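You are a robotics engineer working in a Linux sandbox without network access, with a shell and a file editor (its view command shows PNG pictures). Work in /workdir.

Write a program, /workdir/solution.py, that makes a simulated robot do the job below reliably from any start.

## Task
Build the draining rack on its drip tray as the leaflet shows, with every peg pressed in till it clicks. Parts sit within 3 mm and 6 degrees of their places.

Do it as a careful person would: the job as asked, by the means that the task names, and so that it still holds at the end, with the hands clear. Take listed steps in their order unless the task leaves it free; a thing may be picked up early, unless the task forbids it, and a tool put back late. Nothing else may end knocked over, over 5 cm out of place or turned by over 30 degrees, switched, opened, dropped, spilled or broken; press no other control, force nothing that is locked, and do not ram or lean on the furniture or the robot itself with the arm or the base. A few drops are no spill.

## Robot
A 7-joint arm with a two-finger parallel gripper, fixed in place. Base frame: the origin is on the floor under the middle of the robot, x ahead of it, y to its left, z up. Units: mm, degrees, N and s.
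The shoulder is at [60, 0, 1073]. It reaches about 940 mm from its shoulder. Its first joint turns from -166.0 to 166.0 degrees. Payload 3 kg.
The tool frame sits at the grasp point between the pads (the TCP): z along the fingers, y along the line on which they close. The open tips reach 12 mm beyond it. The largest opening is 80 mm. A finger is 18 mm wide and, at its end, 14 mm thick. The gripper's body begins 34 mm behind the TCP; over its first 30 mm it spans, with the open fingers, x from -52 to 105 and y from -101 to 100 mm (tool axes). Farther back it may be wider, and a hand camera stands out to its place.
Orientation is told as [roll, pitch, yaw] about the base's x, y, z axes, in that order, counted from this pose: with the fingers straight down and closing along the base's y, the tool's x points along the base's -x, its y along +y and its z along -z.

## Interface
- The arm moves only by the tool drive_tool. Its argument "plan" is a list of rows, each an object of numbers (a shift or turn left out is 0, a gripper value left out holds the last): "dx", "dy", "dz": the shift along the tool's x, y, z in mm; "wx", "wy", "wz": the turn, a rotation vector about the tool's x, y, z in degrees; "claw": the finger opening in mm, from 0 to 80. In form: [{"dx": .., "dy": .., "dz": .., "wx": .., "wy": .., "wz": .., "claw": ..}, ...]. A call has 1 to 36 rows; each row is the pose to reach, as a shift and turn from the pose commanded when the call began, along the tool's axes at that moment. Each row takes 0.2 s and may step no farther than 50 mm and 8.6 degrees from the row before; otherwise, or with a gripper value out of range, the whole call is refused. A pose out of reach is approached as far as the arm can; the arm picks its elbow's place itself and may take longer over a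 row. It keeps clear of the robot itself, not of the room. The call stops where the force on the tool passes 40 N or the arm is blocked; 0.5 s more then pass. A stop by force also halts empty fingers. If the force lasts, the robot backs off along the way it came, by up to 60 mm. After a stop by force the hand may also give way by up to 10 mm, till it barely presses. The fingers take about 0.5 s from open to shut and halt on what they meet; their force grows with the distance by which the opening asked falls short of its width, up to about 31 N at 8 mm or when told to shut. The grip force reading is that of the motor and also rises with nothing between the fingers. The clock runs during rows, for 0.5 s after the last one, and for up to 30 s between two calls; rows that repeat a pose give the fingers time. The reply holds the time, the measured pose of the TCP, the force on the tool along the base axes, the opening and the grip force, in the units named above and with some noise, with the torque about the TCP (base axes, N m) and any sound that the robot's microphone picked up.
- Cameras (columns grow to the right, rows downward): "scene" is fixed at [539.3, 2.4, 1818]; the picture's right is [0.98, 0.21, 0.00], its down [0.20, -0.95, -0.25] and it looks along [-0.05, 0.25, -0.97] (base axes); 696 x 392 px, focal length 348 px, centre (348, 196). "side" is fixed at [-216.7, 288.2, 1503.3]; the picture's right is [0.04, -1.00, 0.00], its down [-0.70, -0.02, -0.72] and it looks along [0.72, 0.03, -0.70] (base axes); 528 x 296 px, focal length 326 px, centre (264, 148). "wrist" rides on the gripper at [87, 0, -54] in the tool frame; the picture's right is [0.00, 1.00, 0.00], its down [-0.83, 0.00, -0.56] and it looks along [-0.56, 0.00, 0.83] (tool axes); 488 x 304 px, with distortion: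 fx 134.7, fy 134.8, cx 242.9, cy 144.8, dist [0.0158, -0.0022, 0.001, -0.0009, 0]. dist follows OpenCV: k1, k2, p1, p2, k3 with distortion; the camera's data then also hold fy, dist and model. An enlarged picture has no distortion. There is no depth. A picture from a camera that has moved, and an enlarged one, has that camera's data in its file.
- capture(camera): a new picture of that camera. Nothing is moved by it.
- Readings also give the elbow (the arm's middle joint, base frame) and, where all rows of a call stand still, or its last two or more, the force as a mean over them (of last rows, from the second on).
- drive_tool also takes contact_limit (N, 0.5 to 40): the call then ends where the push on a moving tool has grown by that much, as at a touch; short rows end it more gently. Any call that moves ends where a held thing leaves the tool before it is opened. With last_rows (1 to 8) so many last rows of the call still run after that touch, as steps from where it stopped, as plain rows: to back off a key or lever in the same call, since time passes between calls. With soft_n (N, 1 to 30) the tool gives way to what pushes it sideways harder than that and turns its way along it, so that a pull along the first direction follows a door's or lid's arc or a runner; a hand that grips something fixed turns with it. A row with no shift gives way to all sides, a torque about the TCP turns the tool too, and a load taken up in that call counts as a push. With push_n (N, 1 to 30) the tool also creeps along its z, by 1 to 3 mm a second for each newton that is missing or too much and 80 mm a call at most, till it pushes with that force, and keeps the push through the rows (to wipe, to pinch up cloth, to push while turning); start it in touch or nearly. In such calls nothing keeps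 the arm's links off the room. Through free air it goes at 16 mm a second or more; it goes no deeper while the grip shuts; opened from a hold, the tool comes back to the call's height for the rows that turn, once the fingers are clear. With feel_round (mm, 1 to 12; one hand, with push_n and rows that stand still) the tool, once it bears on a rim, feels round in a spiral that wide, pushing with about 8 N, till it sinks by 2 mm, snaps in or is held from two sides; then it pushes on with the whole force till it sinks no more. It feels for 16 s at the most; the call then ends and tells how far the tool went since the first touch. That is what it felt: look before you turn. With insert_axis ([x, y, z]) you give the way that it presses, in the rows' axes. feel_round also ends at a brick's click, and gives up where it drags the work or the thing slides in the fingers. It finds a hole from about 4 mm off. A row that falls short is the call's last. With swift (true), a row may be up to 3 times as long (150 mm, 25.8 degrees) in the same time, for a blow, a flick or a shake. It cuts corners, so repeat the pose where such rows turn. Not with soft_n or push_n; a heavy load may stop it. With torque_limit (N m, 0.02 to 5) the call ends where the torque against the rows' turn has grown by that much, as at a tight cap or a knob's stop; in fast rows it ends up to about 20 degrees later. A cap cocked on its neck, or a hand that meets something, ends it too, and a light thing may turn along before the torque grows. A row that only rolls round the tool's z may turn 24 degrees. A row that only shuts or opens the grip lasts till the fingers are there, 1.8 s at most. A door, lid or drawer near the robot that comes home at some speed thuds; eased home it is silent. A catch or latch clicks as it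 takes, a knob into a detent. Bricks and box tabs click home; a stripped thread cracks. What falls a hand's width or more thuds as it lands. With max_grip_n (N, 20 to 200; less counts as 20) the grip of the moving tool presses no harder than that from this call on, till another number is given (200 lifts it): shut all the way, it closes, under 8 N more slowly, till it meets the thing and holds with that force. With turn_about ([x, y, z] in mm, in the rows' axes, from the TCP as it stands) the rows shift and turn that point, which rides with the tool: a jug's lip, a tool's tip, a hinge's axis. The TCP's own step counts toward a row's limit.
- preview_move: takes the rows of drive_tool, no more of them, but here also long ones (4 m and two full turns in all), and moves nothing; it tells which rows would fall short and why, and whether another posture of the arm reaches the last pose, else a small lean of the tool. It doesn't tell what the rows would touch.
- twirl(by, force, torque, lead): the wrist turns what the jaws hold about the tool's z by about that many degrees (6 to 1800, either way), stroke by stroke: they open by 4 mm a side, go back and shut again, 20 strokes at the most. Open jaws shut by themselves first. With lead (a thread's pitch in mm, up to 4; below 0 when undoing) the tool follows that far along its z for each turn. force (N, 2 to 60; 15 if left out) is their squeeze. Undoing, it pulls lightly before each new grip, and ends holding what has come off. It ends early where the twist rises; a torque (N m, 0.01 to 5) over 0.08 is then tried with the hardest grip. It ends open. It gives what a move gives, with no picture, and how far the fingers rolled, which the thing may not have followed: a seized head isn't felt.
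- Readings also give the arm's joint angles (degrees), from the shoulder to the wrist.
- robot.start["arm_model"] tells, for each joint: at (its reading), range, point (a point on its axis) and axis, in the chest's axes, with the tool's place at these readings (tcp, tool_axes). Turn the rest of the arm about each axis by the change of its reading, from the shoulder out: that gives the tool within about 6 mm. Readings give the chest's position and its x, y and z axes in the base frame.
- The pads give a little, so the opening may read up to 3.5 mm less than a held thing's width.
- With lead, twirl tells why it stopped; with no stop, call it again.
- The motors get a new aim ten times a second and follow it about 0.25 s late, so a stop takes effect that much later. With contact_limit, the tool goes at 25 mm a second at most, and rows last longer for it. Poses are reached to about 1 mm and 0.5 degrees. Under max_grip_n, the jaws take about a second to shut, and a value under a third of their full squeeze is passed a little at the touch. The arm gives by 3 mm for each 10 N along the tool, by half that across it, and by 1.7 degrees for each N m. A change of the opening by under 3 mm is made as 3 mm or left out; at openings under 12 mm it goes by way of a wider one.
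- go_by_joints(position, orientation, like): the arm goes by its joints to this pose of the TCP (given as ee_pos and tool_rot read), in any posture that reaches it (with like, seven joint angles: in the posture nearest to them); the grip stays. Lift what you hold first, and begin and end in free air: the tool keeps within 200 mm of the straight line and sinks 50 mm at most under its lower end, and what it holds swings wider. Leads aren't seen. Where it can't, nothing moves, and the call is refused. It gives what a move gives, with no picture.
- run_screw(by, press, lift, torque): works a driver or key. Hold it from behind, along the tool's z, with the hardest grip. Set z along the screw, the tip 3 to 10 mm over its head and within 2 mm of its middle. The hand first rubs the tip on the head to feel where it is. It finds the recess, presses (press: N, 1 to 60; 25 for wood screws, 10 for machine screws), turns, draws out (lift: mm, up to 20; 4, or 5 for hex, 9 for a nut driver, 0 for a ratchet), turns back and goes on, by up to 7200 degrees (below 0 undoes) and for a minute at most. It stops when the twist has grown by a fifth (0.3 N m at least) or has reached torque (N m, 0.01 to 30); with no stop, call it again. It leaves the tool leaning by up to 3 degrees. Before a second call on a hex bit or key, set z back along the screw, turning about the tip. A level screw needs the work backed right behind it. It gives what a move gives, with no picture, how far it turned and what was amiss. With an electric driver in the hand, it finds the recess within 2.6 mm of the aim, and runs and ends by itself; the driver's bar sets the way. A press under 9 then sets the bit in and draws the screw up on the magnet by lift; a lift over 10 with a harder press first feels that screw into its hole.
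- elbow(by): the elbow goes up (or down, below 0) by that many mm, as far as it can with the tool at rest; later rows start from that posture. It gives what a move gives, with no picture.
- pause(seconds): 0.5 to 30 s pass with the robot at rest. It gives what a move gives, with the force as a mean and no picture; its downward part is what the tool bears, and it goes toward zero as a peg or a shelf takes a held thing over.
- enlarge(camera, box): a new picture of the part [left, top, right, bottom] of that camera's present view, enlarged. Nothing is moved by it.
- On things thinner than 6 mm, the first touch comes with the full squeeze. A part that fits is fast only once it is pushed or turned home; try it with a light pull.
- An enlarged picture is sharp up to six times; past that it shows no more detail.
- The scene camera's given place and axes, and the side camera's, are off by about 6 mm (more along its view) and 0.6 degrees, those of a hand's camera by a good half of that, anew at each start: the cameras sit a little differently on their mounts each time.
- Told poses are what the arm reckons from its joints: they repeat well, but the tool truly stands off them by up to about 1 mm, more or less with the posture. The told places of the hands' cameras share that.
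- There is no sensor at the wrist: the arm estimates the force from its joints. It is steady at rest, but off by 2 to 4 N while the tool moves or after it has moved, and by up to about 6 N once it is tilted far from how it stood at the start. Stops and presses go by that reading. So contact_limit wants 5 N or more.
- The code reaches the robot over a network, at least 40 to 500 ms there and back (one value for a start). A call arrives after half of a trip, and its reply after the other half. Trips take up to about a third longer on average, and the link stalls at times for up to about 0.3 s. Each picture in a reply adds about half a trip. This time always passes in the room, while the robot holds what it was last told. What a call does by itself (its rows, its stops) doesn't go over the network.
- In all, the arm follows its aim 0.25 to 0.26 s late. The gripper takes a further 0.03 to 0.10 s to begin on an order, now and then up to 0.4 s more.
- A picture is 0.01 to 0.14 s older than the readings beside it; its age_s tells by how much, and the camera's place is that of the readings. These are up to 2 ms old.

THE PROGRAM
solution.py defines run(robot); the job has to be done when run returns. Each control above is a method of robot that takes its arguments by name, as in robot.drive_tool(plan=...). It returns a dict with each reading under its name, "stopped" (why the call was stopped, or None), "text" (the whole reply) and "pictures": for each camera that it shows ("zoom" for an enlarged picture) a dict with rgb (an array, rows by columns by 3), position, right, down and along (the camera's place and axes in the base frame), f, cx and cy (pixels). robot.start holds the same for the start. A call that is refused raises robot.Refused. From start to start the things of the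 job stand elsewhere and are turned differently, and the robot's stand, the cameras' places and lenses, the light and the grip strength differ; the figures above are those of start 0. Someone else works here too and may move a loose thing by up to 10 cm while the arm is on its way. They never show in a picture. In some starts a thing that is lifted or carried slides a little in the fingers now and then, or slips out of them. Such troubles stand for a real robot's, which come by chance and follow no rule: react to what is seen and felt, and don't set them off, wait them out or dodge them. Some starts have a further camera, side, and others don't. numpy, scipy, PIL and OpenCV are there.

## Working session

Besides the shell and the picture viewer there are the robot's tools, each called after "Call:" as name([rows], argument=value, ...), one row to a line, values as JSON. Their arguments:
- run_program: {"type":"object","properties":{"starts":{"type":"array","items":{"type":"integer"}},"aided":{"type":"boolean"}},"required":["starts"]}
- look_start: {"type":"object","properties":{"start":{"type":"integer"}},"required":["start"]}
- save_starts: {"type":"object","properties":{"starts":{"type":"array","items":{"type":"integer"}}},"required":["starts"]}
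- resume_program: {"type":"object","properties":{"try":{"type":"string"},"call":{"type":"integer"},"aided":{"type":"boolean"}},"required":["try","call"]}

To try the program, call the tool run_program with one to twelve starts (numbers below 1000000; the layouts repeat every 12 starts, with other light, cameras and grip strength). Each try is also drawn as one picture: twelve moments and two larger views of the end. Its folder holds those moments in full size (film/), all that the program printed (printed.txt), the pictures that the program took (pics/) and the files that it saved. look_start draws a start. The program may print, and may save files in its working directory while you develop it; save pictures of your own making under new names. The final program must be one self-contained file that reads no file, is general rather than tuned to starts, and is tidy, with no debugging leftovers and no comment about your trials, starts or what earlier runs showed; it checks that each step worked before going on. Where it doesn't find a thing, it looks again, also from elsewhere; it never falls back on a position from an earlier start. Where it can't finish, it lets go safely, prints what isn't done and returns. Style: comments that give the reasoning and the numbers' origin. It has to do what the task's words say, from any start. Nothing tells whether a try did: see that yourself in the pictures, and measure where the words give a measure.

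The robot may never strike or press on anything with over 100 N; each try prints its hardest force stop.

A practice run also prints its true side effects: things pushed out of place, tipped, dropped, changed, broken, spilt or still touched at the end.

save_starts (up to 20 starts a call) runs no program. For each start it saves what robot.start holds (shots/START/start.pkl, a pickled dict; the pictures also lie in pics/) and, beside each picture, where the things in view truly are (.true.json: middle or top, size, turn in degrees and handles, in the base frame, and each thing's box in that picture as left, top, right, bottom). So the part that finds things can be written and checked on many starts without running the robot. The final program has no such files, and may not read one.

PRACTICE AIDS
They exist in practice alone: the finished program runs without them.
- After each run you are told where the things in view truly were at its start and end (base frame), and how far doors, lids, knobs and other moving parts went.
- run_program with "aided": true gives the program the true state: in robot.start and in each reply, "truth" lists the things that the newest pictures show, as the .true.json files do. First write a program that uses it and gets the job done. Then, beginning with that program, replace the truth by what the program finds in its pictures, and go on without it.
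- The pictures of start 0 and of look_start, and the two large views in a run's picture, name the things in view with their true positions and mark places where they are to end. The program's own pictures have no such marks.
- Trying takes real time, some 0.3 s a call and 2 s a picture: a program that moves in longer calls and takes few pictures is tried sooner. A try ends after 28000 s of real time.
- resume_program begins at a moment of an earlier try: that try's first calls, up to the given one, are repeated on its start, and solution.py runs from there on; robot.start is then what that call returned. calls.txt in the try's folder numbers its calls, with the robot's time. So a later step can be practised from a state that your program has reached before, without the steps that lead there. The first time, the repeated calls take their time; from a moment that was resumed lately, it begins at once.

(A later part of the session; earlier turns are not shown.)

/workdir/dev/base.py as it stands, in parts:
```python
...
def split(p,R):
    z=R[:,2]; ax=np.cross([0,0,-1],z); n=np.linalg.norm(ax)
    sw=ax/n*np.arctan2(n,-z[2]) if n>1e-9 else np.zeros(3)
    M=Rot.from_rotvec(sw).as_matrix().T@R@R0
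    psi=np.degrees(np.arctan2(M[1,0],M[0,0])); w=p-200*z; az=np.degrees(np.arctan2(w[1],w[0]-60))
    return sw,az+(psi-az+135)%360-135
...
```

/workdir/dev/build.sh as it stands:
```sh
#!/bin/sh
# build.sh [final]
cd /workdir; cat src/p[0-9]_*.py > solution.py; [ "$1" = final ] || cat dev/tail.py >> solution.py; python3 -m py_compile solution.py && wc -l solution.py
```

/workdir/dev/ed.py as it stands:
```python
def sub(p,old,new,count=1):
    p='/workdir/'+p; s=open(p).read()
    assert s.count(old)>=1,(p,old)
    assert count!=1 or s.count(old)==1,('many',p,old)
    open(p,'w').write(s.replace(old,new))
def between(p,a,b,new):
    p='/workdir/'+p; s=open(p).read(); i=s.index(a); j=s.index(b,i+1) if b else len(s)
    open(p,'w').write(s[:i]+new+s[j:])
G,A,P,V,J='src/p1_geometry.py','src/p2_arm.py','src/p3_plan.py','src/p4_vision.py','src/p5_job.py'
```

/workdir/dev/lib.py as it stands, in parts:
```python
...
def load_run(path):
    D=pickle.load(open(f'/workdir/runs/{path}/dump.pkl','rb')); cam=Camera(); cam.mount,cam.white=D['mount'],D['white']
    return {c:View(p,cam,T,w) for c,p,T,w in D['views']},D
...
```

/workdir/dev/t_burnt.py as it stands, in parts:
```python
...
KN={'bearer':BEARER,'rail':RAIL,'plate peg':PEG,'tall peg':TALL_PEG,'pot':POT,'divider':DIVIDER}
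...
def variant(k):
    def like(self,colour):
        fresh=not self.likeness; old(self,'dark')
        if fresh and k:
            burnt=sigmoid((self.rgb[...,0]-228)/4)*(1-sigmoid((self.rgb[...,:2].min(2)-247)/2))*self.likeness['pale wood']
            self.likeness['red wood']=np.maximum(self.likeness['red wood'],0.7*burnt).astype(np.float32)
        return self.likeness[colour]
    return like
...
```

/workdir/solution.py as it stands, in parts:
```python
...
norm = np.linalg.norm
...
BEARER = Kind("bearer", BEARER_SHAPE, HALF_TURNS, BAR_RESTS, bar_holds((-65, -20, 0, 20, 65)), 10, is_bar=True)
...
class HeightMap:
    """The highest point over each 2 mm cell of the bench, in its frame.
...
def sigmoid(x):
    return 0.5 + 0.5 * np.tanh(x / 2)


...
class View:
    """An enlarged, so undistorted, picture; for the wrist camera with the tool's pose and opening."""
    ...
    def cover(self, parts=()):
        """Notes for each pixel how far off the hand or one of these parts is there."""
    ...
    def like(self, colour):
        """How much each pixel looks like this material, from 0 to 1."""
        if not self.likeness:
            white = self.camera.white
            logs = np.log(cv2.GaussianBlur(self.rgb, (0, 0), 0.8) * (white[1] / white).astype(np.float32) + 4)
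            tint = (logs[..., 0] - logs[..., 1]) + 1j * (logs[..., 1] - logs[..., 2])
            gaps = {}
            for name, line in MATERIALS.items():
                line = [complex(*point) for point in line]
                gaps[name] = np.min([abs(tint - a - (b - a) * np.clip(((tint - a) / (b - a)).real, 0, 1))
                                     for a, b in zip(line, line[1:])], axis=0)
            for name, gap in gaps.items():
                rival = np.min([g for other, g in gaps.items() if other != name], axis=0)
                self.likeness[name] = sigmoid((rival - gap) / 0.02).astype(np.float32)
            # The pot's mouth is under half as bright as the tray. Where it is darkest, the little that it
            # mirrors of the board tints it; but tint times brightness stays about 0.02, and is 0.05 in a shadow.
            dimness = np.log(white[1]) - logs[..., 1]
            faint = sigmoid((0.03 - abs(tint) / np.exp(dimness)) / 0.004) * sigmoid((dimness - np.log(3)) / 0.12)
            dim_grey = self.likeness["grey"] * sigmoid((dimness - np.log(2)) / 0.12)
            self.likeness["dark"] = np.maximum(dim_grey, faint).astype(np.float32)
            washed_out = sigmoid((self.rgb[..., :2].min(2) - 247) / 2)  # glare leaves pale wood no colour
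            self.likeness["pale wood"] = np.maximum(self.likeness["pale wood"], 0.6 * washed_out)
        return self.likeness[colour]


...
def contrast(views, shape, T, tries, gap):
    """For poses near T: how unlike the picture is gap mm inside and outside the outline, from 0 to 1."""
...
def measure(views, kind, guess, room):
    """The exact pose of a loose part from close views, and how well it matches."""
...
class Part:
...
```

```bash
cd /workdir/dev; cat > t_burnt2.py <<'E'
exec(open('t_burnt.py').read().split('def one')[0])
def one(run):
    V,D=load_run(run); out=[]
    for r in [r for r in D['rec'] if r['what']=='measure' and r['kind']=='bearer' and r['truth']][:4]:
        row=[]; t=min((np.array(t['centre']) for t in r['truth']),key=lambda c:norm(c-r['guess'][:3,3]))
        if norm(t-r['guess'][:3,3])>15: continue
        parts=[Part(KN[n],T) for n,T in r['parts'] if norm(T[:3,3]-t)>15]; vs=[V[x] for x in r['calls']]
        for k in (0,1):
            View.like=variant(k)
            for v in vs: v.likeness={}; v.cover(parts)
            T,m=measure(vs,BEARER,r['guess'],HeightMap(D['tray'],parts)); row+=[m.support,contrast(vs,BEARER.shape,T,T[None],1.5)[0],norm(T[:3,3]-t)]
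        out.append(row)
    return out
with Pool(2) as p: R=np.array(sum(p.map(one,'057_start21604 057_start21601 053_start16811 052_start15606 029_start6002 041_start9602 050_start13211 055_start20401'.split(),1),[]))
print(len(R),R.mean(0),R.min(0),R.max(0),sep='\n')
E
OMP_NUM_THREADS=1 timeout 500 python3 t_burnt2.py
python3 - <<'E'
from ed import *
sub(V,'''            washed_out = sigmoid((self.rgb[..., :2].min(2) - 247) / 2)  # glare leaves pale wood no colour
''','''            # In glare the red channel is the first to clip: red wood then looks pale, and pale wood white.
            washed_out = sigmoid((self.rgb[..., :2].min(2) - 247) / 2)
            bleached = sigmoid((self.rgb[..., 0] - 228) / 4) * (1 - washed_out) * self.likeness["pale wood"]
            self.likeness["red wood"] = np.maximum(self.likeness["red wood"], 0.7 * bleached)
''')
E
./build.sh final; cd ..; cp solution.py bak/final_058.py; awk 'length>120' solution.py; grep -n -i -E "\b(trial|start [0-9]|run [0-9]|debug|truth|pickle|open\()" solution.py
```

```text
32
[0.88 0.76 1.24 0.89 0.76 1.24]
[0.82 0.62 0.4  0.82 0.66 0.41]
[0.96 0.81 2.32 0.96 0.81 2.3 ]
2210 solution.py
816:                    # The shut tips are 28 long along the way; they start 4 behind it and 4 over the bench.
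```

Call:
run_program(starts=[19200,19201,19202,19203,19204,19205,19206,19207,19208,19209,19210,19211])

```text
start 19200: the program ran to its end; ended at 1010 s after 622 calls; force stops 0; side effects: none; picture: runs/058_start19200/film.png
truly, at the start (base frame, mm): short bearer middle [463.0, 209.0, 758.0], turned -41.0 degrees; short bearer middle [412.0, 467.0, 758.0], turned -129.0 degrees; peg rail middle [332.0, 516.0, 758.0], turned 45.0 degrees; peg rail middle [227.0, 596.0, 740.0], turned 45.0 degrees; cutlery pot middle [573.0, 44.0, 790.0], turned 45.0 degrees; cutlery divider middle [855.0, -1.0, 799.0], turned -140.0 degrees; plate peg middle [643.0, 49.0, 785.0], turned -45.0 degrees; plate peg middle [682.0, 88.0, 785.0], turned -45.0 degrees; plate peg middle [721.0, 127.0, 785.0], turned -45.0 degrees; plate peg middle [760.0, 166.0, 785.0], turned -45.0 degrees; plate peg middle [679.0, 14.0, 785.0], turned -45.0 degrees; plate peg middle [718.0, 53.0, 785.0], turned -45.0 degrees; plate peg middle [757.0, 92.0, 785.0], turned -45.0 degrees; plate peg middle [796.0, 131.0, 785.0], turned -45.0 degrees; tall glass peg middle [799.0, 205.0, 810.0], turned -45.0 degrees; tall glass peg middle [834.0, 170.0, 810.0], turned -45.0 degrees
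truly, at the end (base frame, mm): short bearer middle [599.0, 271.0, 765.0], turned 45.0 degrees; short bearer middle [469.0, 401.0, 765.0], turned -135.0 degrees; peg rail middle [564.0, 366.0, 777.0], turned -45.0 degrees; peg rail middle [504.0, 306.0, 777.0], turned -45.0 degrees; cutlery pot middle [687.0, 246.0, 797.0], turned 40.0 degrees; cutlery divider middle [687.0, 246.0, 810.0], turned -136.0 degrees; plate peg middle [520.0, 411.0, 815.0], turned -3.0 degrees; plate peg middle [579.0, 351.0, 815.0], turned -37.0 degrees; plate peg middle [460.0, 351.0, 816.0], turned -11.0 degrees; plate peg middle [519.0, 291.0, 815.0], turned 31.0 degrees; plate peg middle [549.0, 381.0, 815.0], turned -91.0 degrees; plate peg middle [609.0, 321.0, 815.0], turned -78.0 degrees; plate peg middle [489.0, 321.0, 815.0], turned 23.0 degrees; plate peg middle [549.0, 262.0, 815.0], turned -132.0 degrees; tall glass peg middle [602.0, 191.0, 817.0], turned -31.0 degrees; tall glass peg middle [636.0, 157.0, 817.0], turned -57.0 degrees
rail: it is no longer where it was
The rack is built, and every peg has clicked.

start 19201: the program ran to its end; ended at 895 s after 563 calls; force stops 0; side effects: none; picture: runs/058_start19201/film.png
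truly, at the start (base frame, mm): short bearer middle [325.0, 566.0, 758.0], turned 45.0 degrees; short bearer middle [286.0, 605.0, 758.0], turned 45.0 degrees; peg rail middle [262.0, 658.0, 758.0], turned 45.0 degrees; peg rail middle [145.0, 665.0, 758.0], turned -107.0 degrees; cutlery pot middle [873.0, 253.0, 790.0], turned 102.0 degrees; cutlery divider middle [711.0, 166.0, 799.0], turned 122.0 degrees; plate peg middle [573.0, 191.0, 785.0], turned -45.0 degrees; plate peg middle [612.0, 230.0, 785.0], turned -45.0 degrees; plate peg middle [651.0, 269.0, 785.0], turned -45.0 degrees; plate peg middle [689.0, 308.0, 785.0], turned -45.0 degrees; plate peg middle [608.0, 156.0, 785.0], turned -45.0 degrees; plate peg middle [647.0, 194.0, 785.0], turned -45.0 degrees; plate peg middle [686.0, 233.0, 785.0], turned -45.0 degrees; plate peg middle [725.0, 272.0, 785.0], turned -45.0 degrees; tall glass peg middle [728.0, 346.0, 810.0], turned -45.0 degrees; tall glass peg middle [764.0, 311.0, 810.0], turned -45.0 degrees
truly, at the end (base frame, mm): short bearer middle [398.0, 543.0, 765.0], turned 45.0 degrees; short bearer middle [528.0, 413.0, 765.0], turned 45.0 degrees; peg rail middle [493.0, 508.0, 777.0], turned 135.0 degrees; peg rail middle [433.0, 449.0, 777.0], turned -45.0 degrees; cutlery pot middle [617.0, 387.0, 797.0], turned 99.0 degrees; cutlery divider middle [616.0, 386.0, 810.0], turned 136.0 degrees; plate peg middle [448.0, 553.0, 815.0], turned 10.0 degrees; plate peg middle [507.0, 494.0, 815.0], turned 24.0 degrees; plate peg middle [388.0, 493.0, 815.0], turned 5.0 degrees; plate peg middle [447.0, 434.0, 815.0], turned 32.0 degrees; plate peg middle [478.0, 524.0, 815.0], turned 29.0 degrees; plate peg middle [537.0, 464.0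, 815.0], turned 11.0 degrees; plate peg middle [418.0, 464.0, 815.0], turned 38.0 degrees; plate peg middle [477.0, 404.0, 815.0], turned -7.0 degrees; tall glass peg middle [530.0, 332.0, 817.0], turned -27.0 degrees; tall glass peg middle [564.0, 298.0, 817.0], turned -72.0 degrees
The rack is built, and every peg has clicked.

start 19202: the program ran to its end; ended at 739 s after 570 calls; force stops 0; side effects: none; picture: runs/058_start19202/film.png
truly, at the start (base frame, mm): short bearer middle [396.0, 566.0, 758.0], turned 45.0 degrees; short bearer middle [357.0, 605.0, 758.0], turned 45.0 degrees; peg rail middle [332.0, 658.0, 758.0], turned 45.0 degrees; peg rail middle [233.0, 692.0, 758.0], turned -113.0 degrees; cutlery pot middle [938.0, 231.0, 790.0], turned 151.0 degrees; cutlery divider middle [797.0, 64.0, 799.0], turned -60.0 degrees; plate peg middle [643.0, 191.0, 785.0], turned -45.0 degrees; plate peg middle [682.0, 230.0, 785.0], turned -45.0 degrees; plate peg middle [721.0, 269.0, 785.0], turned -45.0 degrees; plate peg middle [760.0, 308.0, 785.0], turned -45.0 degrees; plate peg middle [679.0, 156.0, 785.0], turned -45.0 degrees; plate peg middle [718.0, 194.0, 785.0], turned -45.0 degrees; plate peg middle [757.0, 233.0, 785.0], turned -45.0 degrees; plate peg middle [796.0, 272.0, 785.0], turned -45.0 degrees; tall glass peg middle [799.0, 346.0, 810.0], turned -45.0 degrees; tall glass peg middle [834.0, 311.0, 810.0], turned -45.0 degrees
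truly, at the end (base frame, mm): short bearer middle [469.0, 543.0, 765.0], turned 45.0 degrees; short bearer middle [599.0, 413.0, 765.0], turned 45.0 degrees; peg rail middle [564.0, 508.0, 777.0], turned 135.0 degrees; peg rail middle [505.0, 449.0, 777.0], turned -45.0 degrees; cutlery pot middle [688.0, 387.0, 797.0], turned -148.0 degrees; cutlery divider middle [688.0, 387.0, 810.0], turned -46.0 degrees; plate peg middle [520.0, 553.0, 815.0], turned -19.0 degrees; plate peg middle [579.0, 493.0, 815.0], turned 9.0 degrees; plate peg middle [460.0, 493.0, 815.0], turned -6.0 degrees; plate peg middle [520.0, 434.0, 815.0], turned 30.0 degrees; plate peg middle [549.0, 523.0, 815.0], turned 46.0 degrees; plate peg middle [609.0, 463.0, 815.0], turned -106.0 degrees; plate peg middle [490.0, 464.0, 815.0], turned 12.0 degrees; plate peg middle [549.0, 404.0, 815.0], turned -64.0 degrees; tall glass peg middle [602.0, 333.0, 817.0], turned -25.0 degrees; tall glass peg middle [636.0, 299.0, 817.0], turned -68.0 degrees
bearer: it slipped out of the fingers
The rack is built, and every peg has clicked.

start 19203: the program ran to its end; ended at 843 s after 605 calls; force stops 0; side effects: none; picture: runs/058_start19203/film.png
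truly, at the start (base frame, mm): short bearer middle [396.0, 566.0, 758.0], turned 45.0 degrees; short bearer middle [357.0, 605.0, 758.0], turned 45.0 degrees; peg rail middle [322.0, 702.0, 758.0], turned 30.0 degrees; peg rail middle [358.0, 450.0, 758.0], turned 133.0 degrees; cutlery pot middle [568.0, 213.0, 790.0], turned -15.0 degrees; cutlery divider middle [783.0, 176.0, 799.0], turned -87.0 degrees; plate peg middle [643.0, 191.0, 785.0], turned -45.0 degrees; plate peg middle [682.0, 230.0, 785.0], turned -45.0 degrees; plate peg middle [721.0, 269.0, 785.0], turned -45.0 degrees; plate peg middle [760.0, 308.0, 785.0], turned -45.0 degrees; plate peg middle [679.0, 156.0, 785.0], turned -45.0 degrees; plate peg middle [718.0, 194.0, 785.0], turned -45.0 degrees; plate peg middle [757.0, 233.0, 785.0], turned -45.0 degrees; plate peg middle [796.0, 272.0, 785.0], turned -45.0 degrees; tall glass peg middle [799.0, 346.0, 810.0], turned -45.0 degrees; tall glass peg middle [834.0, 311.0, 810.0], turned -45.0 degrees
truly, at the end (base frame, mm): short bearer middle [599.0, 413.0, 765.0], turned 45.0 degrees; short bearer middle [469.0, 543.0, 765.0], turned 45.0 degrees; peg rail middle [504.0, 448.0, 777.0], turned 135.0 degrees; peg rail middle [564.0, 508.0, 777.0], turned 135.0 degrees; cutlery pot middle [688.0, 386.0, 797.0], turned -22.0 degrees; cutlery divider middle [688.0, 386.0, 810.0], turned -46.0 degrees; plate peg middle [520.0, 553.0, 815.0], turned 58.0 degrees; plate peg middle [579.0, 493.0, 815.0], turned 101.0 degrees; plate peg middle [460.0, 493.0, 815.0], turned -5.0 degrees; plate peg middle [519.0, 433.0, 815.0], turned 30.0 degrees; plate peg middle [549.0, 523.0, 815.0], turned 45.0 degrees; plate peg middle [609.0, 463.0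, 815.0], turned 13.0 degrees; plate peg middle [489.0, 463.0, 815.0], turned 41.0 degrees; plate peg middle [548.0, 404.0, 815.0], turned -2.0 degrees; tall glass peg middle [602.0, 332.0, 817.0], turned -25.0 degrees; tall glass peg middle [635.0, 298.0, 817.0], turned -69.0 degrees
rail: it slipped out of the fingers
The rack is built, and every peg has clicked.

start 19204: the program ran to its end; ended at 805 s after 579 calls; force stops 0; side effects: none; picture: runs/058_start19204/film.png
truly, at the start (base frame, mm): short bearer middle [356.0, 687.0, 758.0], turned 50.0 degrees; short bearer middle [359.0, 470.0, 758.0], turned 42.0 degrees; peg rail middle [368.0, 552.0, 758.0], turned 45.0 degrees; peg rail middle [329.0, 590.0, 758.0], turned 45.0 degrees; cutlery pot middle [947.0, 103.0, 790.0], turned 141.0 degrees; cutlery divider middle [863.0, 75.0, 799.0], turned -102.0 degrees; plate peg middle [679.0, 85.0, 785.0], turned -45.0 degrees; plate peg middle [718.0, 124.0, 785.0], turned -45.0 degrees; plate peg middle [757.0, 163.0, 785.0], turned -45.0 degrees; plate peg middle [796.0, 202.0, 785.0], turned -45.0 degrees; plate peg middle [714.0, 49.0, 785.0], turned -45.0 degrees; plate peg middle [753.0, 88.0, 785.0], turned -45.0 degrees; plate peg middle [792.0, 127.0, 785.0], turned -45.0 degrees; plate peg middle [831.0, 166.0, 785.0], turned -45.0 degrees; tall glass peg middle [834.0, 240.0, 810.0], turned -45.0 degrees; tall glass peg middle [870.0, 205.0, 810.0], turned -45.0 degrees
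truly, at the end (base frame, mm): short bearer middle [505.0, 436.0, 765.0], turned 45.0 degrees; short bearer middle [635.0, 306.0, 765.0], turned 45.0 degrees; peg rail middle [540.0, 341.0, 777.0], turned -45.0 degrees; peg rail middle [600.0, 401.0, 777.0], turned -45.0 degrees; cutlery pot middle [723.0, 280.0, 797.0], turned 74.0 degrees; cutlery divider middle [722.0, 279.0, 810.0], turned -45.0 degrees; plate peg middle [555.0, 446.0, 815.0], turned -6.0 degrees; plate peg middle [614.0, 387.0, 815.0], turned 19.0 degrees; plate peg middle [496.0, 386.0, 815.0], turned -14.0 degrees; plate peg middle [555.0, 326.0, 815.0], turned -91.0 degrees; plate peg middle [585.0, 416.0, 815.0], turned -108.0 degrees; plate peg middle [644.0, 357.0, 815.0], turned -51.0 degrees; plate peg middle [525.0, 356.0, 815.0], turned 20.0 degrees; plate peg middle [584.0, 296.0, 815.0], turned -149.0 degrees; tall glass peg middle [637.0, 227.0, 817.0], turned -48.0 degrees; tall glass peg middle [671.0, 193.0, 817.0], turned -59.0 degrees
The rack is built, and every peg has clicked.

start 19205: the program ran to its end; ended at 916 s after 679 calls; force stops 0; side effects: none; picture: runs/058_start19205/film.png
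truly, at the start (base frame, mm): short bearer middle [342.0, 250.0, 758.0], turned 143.0 degrees; short bearer middle [251.0, 499.0, 758.0], turned 45.0 degrees; peg rail middle [197.0, 520.0, 758.0], turned 46.0 degrees; peg rail middle [122.0, 624.0, 743.0], turned -136.0 degrees; cutlery pot middle [827.0, 90.0, 790.0], turned -90.0 degrees; cutlery divider middle [801.0, -51.0, 749.0], turned -147.0 degrees; plate peg middle [537.0, 85.0, 785.0], turned -45.0 degrees; plate peg middle [576.0, 124.0, 785.0], turned -45.0 degrees; plate peg middle [615.0, 163.0, 785.0], turned -45.0 degrees; plate peg middle [654.0, 202.0, 785.0], turned -45.0 degrees; plate peg middle [573.0, 49.0, 785.0], turned -45.0 degrees; plate peg middle [612.0, 88.0, 785.0], turned -45.0 degrees; plate peg middle [651.0, 127.0, 785.0], turned -45.0 degrees; plate peg middle [689.0, 166.0, 785.0], turned -45.0 degrees; tall glass peg middle [693.0, 240.0, 810.0], turned -45.0 degrees; tall glass peg middle [728.0, 205.0, 810.0], turned -45.0 degrees
truly, at the end (base frame, mm): short bearer middle [363.0, 436.0, 765.0], turned -135.0 degrees; short bearer middle [493.0, 307.0, 765.0], turned 45.0 degrees; peg rail middle [457.0, 402.0, 777.0], turned 135.0 degrees; peg rail middle [398.0, 341.0, 777.0], turned -45.0 degrees; cutlery pot middle [582.0, 281.0, 797.0], turned -81.0 degrees; cutlery divider middle [581.0, 280.0, 810.0], turned 45.0 degrees; plate peg middle [413.0, 446.0, 815.0], turned 21.0 degrees; plate peg middle [472.0, 387.0, 815.0], turned 18.0 degrees; plate peg middle [354.0, 385.0, 815.0], turned -61.0 degrees; plate peg middle [413.0, 326.0, 815.0], turned -34.0 degrees; plate peg middle [443.0, 416.0, 815.0], turned 11.0 degrees; plate peg middle [502.0, 357.0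, 815.0], turned -99.0 degrees; plate peg middle [383.0, 356.0, 815.0], turned -87.0 degrees; plate peg middle [443.0, 297.0, 815.0], turned -45.0 degrees; tall glass peg middle [495.0, 226.0, 817.0], turned -19.0 degrees; tall glass peg middle [529.0, 192.0, 817.0], turned -62.0 degrees
bearer: it is no longer where it was
bearer: it slipped out of the fingers
The rack is built, and every peg has clicked.

start 19206: the program ran to its end; ended at 712 s after 587 calls; force stops 0; side effects: none; picture: runs/058_start19206/film.png
truly, at the start (base frame, mm): short bearer middle [391.0, 323.0, 758.0], turned -39.0 degrees; short bearer middle [357.0, 534.0, 758.0], turned 45.0 degrees; peg rail middle [332.0, 587.0, 758.0], turned 45.0 degrees; peg rail middle [262.0, 619.0, 758.0], turned 65.0 degrees; cutlery pot middle [921.0, 120.0, 790.0], turned -43.0 degrees; cutlery divider middle [739.0, -28.0, 799.0], turned 57.0 degrees; plate peg middle [643.0, 120.0, 785.0], turned -45.0 degrees; plate peg middle [682.0, 159.0, 785.0], turned -45.0 degrees; plate peg middle [721.0, 198.0, 785.0], turned -45.0 degrees; plate peg middle [760.0, 237.0, 785.0], turned -45.0 degrees; plate peg middle [679.0, 85.0, 785.0], turned -45.0 degrees; plate peg middle [718.0, 124.0, 785.0], turned -45.0 degrees; plate peg middle [757.0, 163.0, 785.0], turned -45.0 degrees; plate peg middle [796.0, 202.0, 785.0], turned -45.0 degrees; tall glass peg middle [799.0, 276.0, 810.0], turned -45.0 degrees; tall glass peg middle [834.0, 240.0, 810.0], turned -45.0 degrees
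truly, at the end (base frame, mm): short bearer middle [469.0, 472.0, 765.0], turned 45.0 degrees; short bearer middle [599.0, 342.0, 765.0], turned 45.0 degrees; peg rail middle [564.0, 437.0, 777.0], turned -45.0 degrees; peg rail middle [504.0, 378.0, 777.0], turned -45.0 degrees; cutlery pot middle [688.0, 316.0, 797.0], turned 11.0 degrees; cutlery divider middle [686.0, 316.0, 810.0], turned 45.0 degrees; plate peg middle [520.0, 481.0, 815.0], turned 2.0 degrees; plate peg middle [579.0, 422.0, 815.0], turned 16.0 degrees; plate peg middle [460.0, 422.0, 815.0], turned -17.0 degrees; plate peg middle [519.0, 363.0, 815.0], turned -62.0 degrees; plate peg middle [549.0, 451.0, 815.0], turned -100.0 degrees; plate peg middle [609.0, 392.0, 815.0], turned -115.0 degrees; plate peg middle [489.0, 392.0, 815.0], turned -74.0 degrees; plate peg middle [549.0, 333.0, 815.0], turned -60.0 degrees; tall glass peg middle [601.0, 262.0, 817.0], turned -18.0 degrees; tall glass peg middle [636.0, 228.0, 817.0], turned -63.0 degrees
divider: it is not seen in its place
The rack is built, and every peg has clicked.

start 19207: the program ran to its end; ended at 655 s after 559 calls; force stops 0; side effects: none; picture: runs/058_start19207/film.png
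truly, at the start (base frame, mm): short bearer middle [351.0, 293.0, 758.0], turned 140.0 degrees; short bearer middle [244.0, 518.0, 758.0], turned -129.0 degrees; peg rail middle [234.0, 581.0, 758.0], turned 45.0 degrees; peg rail middle [169.0, 673.0, 752.0], turned -145.0 degrees; cutlery pot middle [827.0, 116.0, 790.0], turned -165.0 degrees; cutlery divider middle [666.0, 13.0, 799.0], turned 83.0 degrees; plate peg middle [573.0, 120.0, 785.0], turned -45.0 degrees; plate peg middle [612.0, 159.0, 785.0], turned -45.0 degrees; plate peg middle [651.0, 198.0, 785.0], turned -45.0 degrees; plate peg middle [689.0, 237.0, 785.0], turned -45.0 degrees; plate peg middle [608.0, 85.0, 785.0], turned -45.0 degrees; plate peg middle [647.0, 124.0, 785.0], turned -45.0 degrees; plate peg middle [686.0, 163.0, 785.0], turned -45.0 degrees; plate peg middle [725.0, 202.0, 785.0], turned -45.0 degrees; tall glass peg middle [728.0, 276.0, 810.0], turned -45.0 degrees; tall glass peg middle [764.0, 240.0, 810.0], turned -45.0 degrees
truly, at the end (base frame, mm): short bearer middle [529.0, 342.0, 765.0], turned -135.0 degrees; short bearer middle [398.0, 472.0, 765.0], turned -135.0 degrees; peg rail middle [494.0, 437.0, 777.0], turned 135.0 degrees; peg rail middle [434.0, 378.0, 777.0], turned -45.0 degrees; cutlery pot middle [617.0, 316.0, 797.0], turned -159.0 degrees; cutlery divider middle [616.0, 315.0, 810.0], turned 136.0 degrees; plate peg middle [449.0, 481.0, 815.0], turned -13.0 degrees; plate peg middle [508.0, 422.0, 815.0], turned 13.0 degrees; plate peg middle [389.0, 422.0, 815.0], turned -19.0 degrees; plate peg middle [449.0, 363.0, 815.0], turned 39.0 degrees; plate peg middle [479.0, 451.0, 815.0], turned -41.0 degrees; plate peg middle [538.0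, 392.0, 815.0], turned 18.0 degrees; plate peg middle [419.0, 393.0, 815.0], turned 15.0 degrees; plate peg middle [478.0, 333.0, 815.0], turned -61.0 degrees; tall glass peg middle [531.0, 262.0, 817.0], turned -21.0 degrees; tall glass peg middle [564.0, 228.0, 817.0], turned -65.0 degrees
The rack is built, and every peg has clicked.

start 19208: the program ran to its end; ended at 615 s after 565 calls; force stops 0; side effects: none; picture: runs/058_start19208/film.png
truly, at the start (base frame, mm): short bearer middle [431.0, 530.0, 758.0], turned 45.0 degrees; short bearer middle [456.0, 308.0, 758.0], turned -32.0 degrees; peg rail middle [368.0, 622.0, 758.0], turned 45.0 degrees; peg rail middle [277.0, 614.0, 758.0], turned -136.0 degrees; cutlery pot middle [853.0, 163.0, 790.0], turned -14.0 degrees; cutlery divider middle [768.0, 75.0, 799.0], turned 116.0 degrees; plate peg middle [679.0, 156.0, 785.0], turned -45.0 degrees; plate peg middle [718.0, 194.0, 785.0], turned -45.0 degrees; plate peg middle [757.0, 233.0, 785.0], turned -45.0 degrees; plate peg middle [796.0, 272.0, 785.0], turned -45.0 degrees; plate peg middle [714.0, 120.0, 785.0], turned -45.0 degrees; plate peg middle [753.0, 159.0, 785.0], turned -45.0 degrees; plate peg middle [792.0, 198.0, 785.0], turned -45.0 degrees; plate peg middle [831.0, 237.0, 785.0], turned -45.0 degrees; tall glass peg middle [834.0, 311.0, 810.0], turned -45.0 degrees; tall glass peg middle [870.0, 276.0, 810.0], turned -45.0 degrees
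truly, at the end (base frame, mm): short bearer middle [505.0, 507.0, 765.0], turned 45.0 degrees; short bearer middle [635.0, 377.0, 765.0], turned 45.0 degrees; peg rail middle [601.0, 472.0, 777.0], turned -45.0 degrees; peg rail middle [541.0, 412.0, 777.0], turned 135.0 degrees; cutlery pot middle [724.0, 351.0, 797.0], turned -11.0 degrees; cutlery divider middle [723.0, 351.0, 810.0], turned 134.0 degrees; plate peg middle [556.0, 516.0, 815.0], turned -14.0 degrees; plate peg middle [616.0, 457.0, 815.0], turned 29.0 degrees; plate peg middle [496.0, 457.0, 815.0], turned -18.0 degrees; plate peg middle [556.0, 397.0, 815.0], turned 39.0 degrees; plate peg middle [586.0, 486.0, 815.0], turned -42.0 degrees; plate peg middle [645.0, 427.0, 815.0], turned -29.0 degrees; plate peg middle [526.0, 427.0, 815.0], turned -60.0 degrees; plate peg middle [586.0, 368.0, 815.0], turned -62.0 degrees; tall glass peg middle [637.0, 297.0, 817.0], turned -20.0 degrees; tall glass peg middle [671.0, 263.0, 817.0], turned -4.0 degrees
The rack is built, and every peg has clicked.

start 19209: the program ran to its end; ended at 628 s after 557 calls; force stops 0; side effects: none; picture: runs/058_start19209/film.png
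truly, at the start (base frame, mm): short bearer middle [395.0, 313.0, 758.0], turned -42.0 degrees; short bearer middle [237.0, 558.0, 758.0], turned 51.0 degrees; peg rail middle [368.0, 552.0, 758.0], turned 45.0 degrees; peg rail middle [329.0, 590.0, 758.0], turned 45.0 degrees; cutlery pot middle [932.0, 62.0, 790.0], turned 120.0 degrees; cutlery divider middle [738.0, -1.0, 799.0], turned -155.0 degrees; plate peg middle [679.0, 85.0, 785.0], turned -45.0 degrees; plate peg middle [718.0, 124.0, 785.0], turned -45.0 degrees; plate peg middle [757.0, 163.0, 785.0], turned -45.0 degrees; plate peg middle [796.0, 202.0, 785.0], turned -45.0 degrees; plate peg middle [714.0, 49.0, 785.0], turned -45.0 degrees; plate peg middle [753.0, 88.0, 785.0], turned -45.0 degrees; plate peg middle [792.0, 127.0, 785.0], turned -45.0 degrees; plate peg middle [831.0, 166.0, 785.0], turned -45.0 degrees; tall glass peg middle [834.0, 240.0, 810.0], turned -45.0 degrees; tall glass peg middle [870.0, 205.0, 810.0], turned -45.0 degrees
truly, at the end (base frame, mm): short bearer middle [635.0, 307.0, 765.0], turned 45.0 degrees; short bearer middle [505.0, 437.0, 765.0], turned 45.0 degrees; peg rail middle [600.0, 402.0, 777.0], turned -45.0 degrees; peg rail middle [540.0, 342.0, 777.0], turned -45.0 degrees; cutlery pot middle [723.0, 280.0, 797.0], turned 175.0 degrees; cutlery divider middle [722.0, 279.0, 810.0], turned -136.0 degrees; plate peg middle [555.0, 446.0, 815.0], turned 5.0 degrees; plate peg middle [614.0, 387.0, 815.0], turned -26.0 degrees; plate peg middle [496.0, 386.0, 815.0], turned -13.0 degrees; plate peg middle [555.0, 327.0, 815.0], turned -45.0 degrees; plate peg middle [585.0, 416.0, 815.0], turned -135.0 degrees; plate peg middle [644.0, 357.0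, 815.0], turned -112.0 degrees; plate peg middle [525.0, 357.0, 815.0], turned -54.0 degrees; plate peg middle [585.0, 297.0, 815.0], turned -58.0 degrees; tall glass peg middle [637.0, 226.0, 817.0], turned -48.0 degrees; tall glass peg middle [671.0, 192.0, 817.0], turned 1.0 degrees
The rack is built, and every peg has clicked.

start 19210: the program ran to its end; ended at 670 s after 576 calls; force stops 0; side effects: none; picture: runs/058_start19210/film.png
truly, at the start (base frame, mm): short bearer middle [361.0, 389.0, 758.0], turned 45.0 degrees; short bearer middle [322.0, 428.0, 758.0], turned 45.0 degrees; peg rail middle [297.0, 481.0, 758.0], turned 45.0 degrees; peg rail middle [258.0, 520.0, 758.0], turned 45.0 degrees; cutlery pot middle [817.0, -59.0, 790.0], turned 60.0 degrees; cutlery divider middle [665.0, -93.0, 799.0], turned -89.0 degrees; plate peg middle [608.0, 14.0, 785.0], turned -45.0 degrees; plate peg middle [647.0, 53.0, 785.0], turned -45.0 degrees; plate peg middle [686.0, 92.0, 785.0], turned -45.0 degrees; plate peg middle [725.0, 131.0, 785.0], turned -45.0 degrees; plate peg middle [643.0, -21.0, 785.0], turned -45.0 degrees; plate peg middle [682.0, 18.0, 785.0], turned -45.0 degrees; plate peg middle [721.0, 57.0, 785.0], turned -45.0 degrees; plate peg middle [760.0, 95.0, 785.0], turned -45.0 degrees; tall glass peg middle [764.0, 170.0, 810.0], turned -45.0 degrees; tall glass peg middle [799.0, 134.0, 810.0], turned -45.0 degrees
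truly, at the end (base frame, mm): short bearer middle [433.0, 366.0, 765.0], turned 45.0 degrees; short bearer middle [563.0, 235.0, 765.0], turned 45.0 degrees; peg rail middle [528.0, 331.0, 777.0], turned -45.0 degrees; peg rail middle [468.0, 271.0, 777.0], turned -45.0 degrees; cutlery pot middle [652.0, 210.0, 797.0], turned 79.0 degrees; cutlery divider middle [651.0, 210.0, 810.0], turned -45.0 degrees; plate peg middle [484.0, 376.0, 815.0], turned -1.0 degrees; plate peg middle [543.0, 316.0, 815.0], turned -64.0 degrees; plate peg middle [424.0, 316.0, 815.0], turned -67.0 degrees; plate peg middle [483.0, 256.0, 815.0], turned 47.0 degrees; plate peg middle [513.0, 346.0, 815.0], turned 150.0 degrees; plate peg middle [573.0, 286.0, 816.0], turned -77.0 degrees; plate peg middle [454.0, 286.0, 815.0], turned 25.0 degrees; plate peg middle [513.0, 226.0, 816.0], turned -67.0 degrees; tall glass peg middle [566.0, 156.0, 817.0], turned -43.0 degrees; tall glass peg middle [600.0, 122.0, 817.0], turned -54.0 degrees
bearer: it is no longer where it was
The rack is built, and every peg has clicked.

start 19211: the program ran to its end; ended at 658 s after 559 calls; force stops 0; side effects: none; picture: runs/058_start19211/film.png
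truly, at the start (base frame, mm): short bearer middle [327.0, 269.0, 758.0], turned -56.0 degrees; short bearer middle [295.0, 409.0, 758.0], turned -133.0 degrees; peg rail middle [297.0, 481.0, 758.0], turned 45.0 degrees; peg rail middle [190.0, 537.0, 756.0], turned 77.0 degrees; cutlery pot middle [702.0, -122.0, 790.0], turned 165.0 degrees; cutlery divider middle [769.0, -30.0, 799.0], turned -18.0 degrees; plate peg middle [608.0, 14.0, 785.0], turned -45.0 degrees; plate peg middle [647.0, 53.0, 785.0], turned -45.0 degrees; plate peg middle [686.0, 92.0, 785.0], turned -45.0 degrees; plate peg middle [725.0, 131.0, 785.0], turned -45.0 degrees; plate peg middle [643.0, -21.0, 785.0], turned -45.0 degrees; plate peg middle [682.0, 18.0, 785.0], turned -45.0 degrees; plate peg middle [721.0, 57.0, 785.0], turned -45.0 degrees; plate peg middle [760.0, 95.0, 785.0], turned -45.0 degrees; tall glass peg middle [764.0, 170.0, 810.0], turned -45.0 degrees; tall glass peg middle [799.0, 134.0, 810.0], turned -45.0 degrees
truly, at the end (base frame, mm): short bearer middle [564.0, 235.0, 765.0], turned -135.0 degrees; short bearer middle [434.0, 365.0, 765.0], turned -135.0 degrees; peg rail middle [528.0, 329.0, 777.0], turned -45.0 degrees; peg rail middle [469.0, 270.0, 777.0], turned -45.0 degrees; cutlery pot middle [653.0, 210.0, 797.0], turned -169.0 degrees; cutlery divider middle [652.0, 209.0, 810.0], turned 45.0 degrees; plate peg middle [484.0, 374.0, 815.0], turned -1.0 degrees; plate peg middle [543.0, 315.0, 815.0], turned 26.0 degrees; plate peg middle [425.0, 315.0, 816.0], turned -7.0 degrees; plate peg middle [484.0, 255.0, 815.0], turned 33.0 degrees; plate peg middle [514.0, 344.0, 815.0], turned 31.0 degrees; plate peg middle [573.0, 285.0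, 815.0], turned 43.0 degrees; plate peg middle [455.0, 285.0, 815.0], turned -109.0 degrees; plate peg middle [514.0, 225.0, 815.0], turned -7.0 degrees; tall glass peg middle [566.0, 155.0, 817.0], turned -44.0 degrees; tall glass peg middle [600.0, 121.0, 817.0], turned -55.0 degrees
The rack is built, and every peg has clicked.
```

```bash
cd /workdir && cmp solution.py bak/final_058.py && echo same && wc -l solution.py && python3 -c "import ast;ast.parse(open('solution.py').read());print('parses')" && ls runs | grep '^058' && ls runs/058_start19206 && grep -nE "open\(|np\.load|pickle|imwrite|imread|truth" solution.py | head
```

```text
same
2210 solution.py
parses
058_start19200
058_start19201
058_start19202
058_start19203
058_start19204
058_start19205
058_start19206
058_start19207
058_start19208
058_start19209
058_start19210
058_start19211
calls.txt
film
film.png
pics
printed.txt
solution.py
```

View /workdir/runs/058_start19206/film.png

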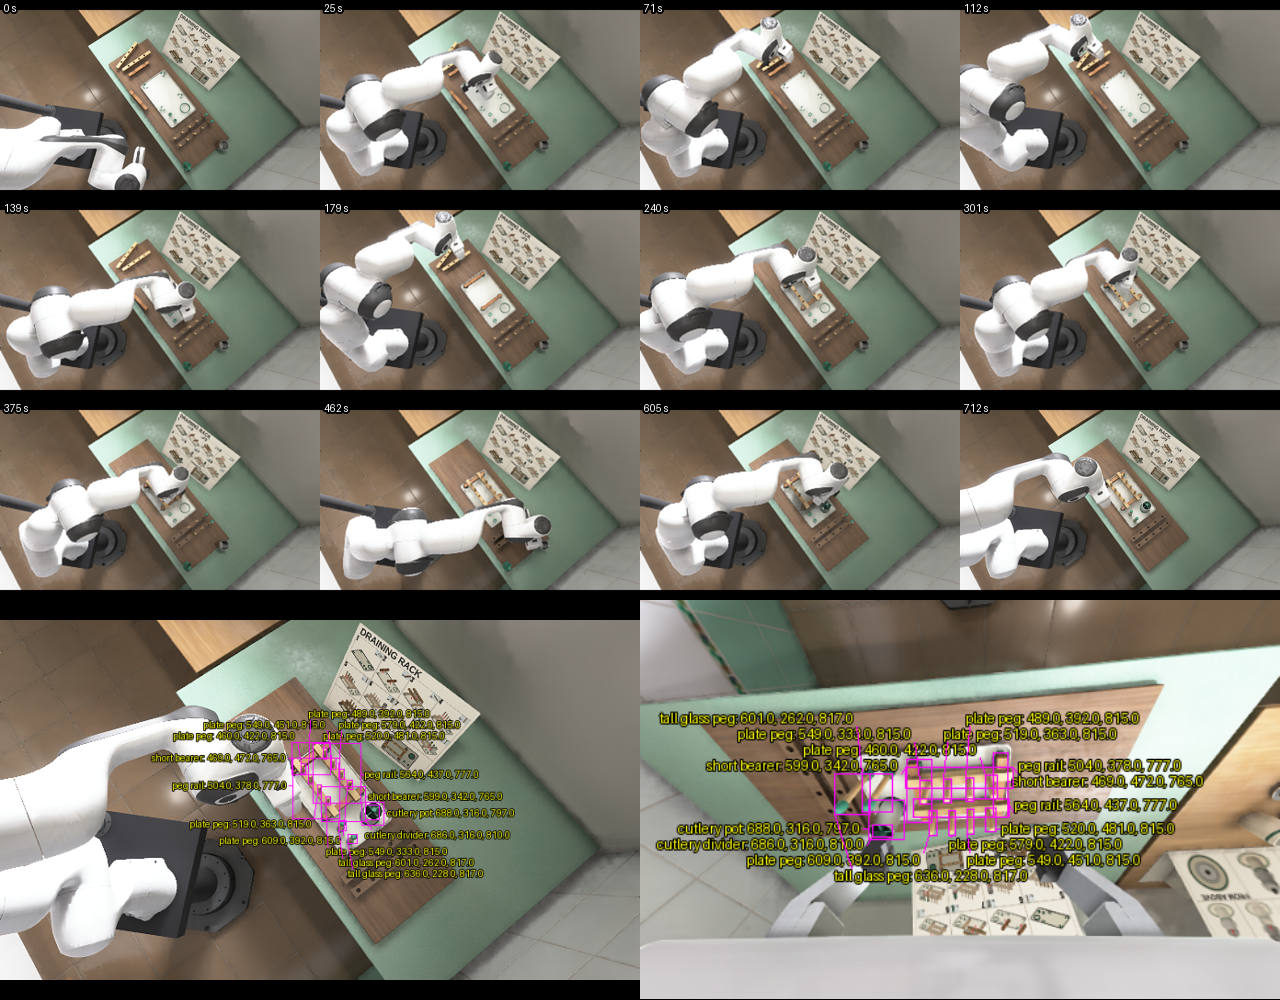

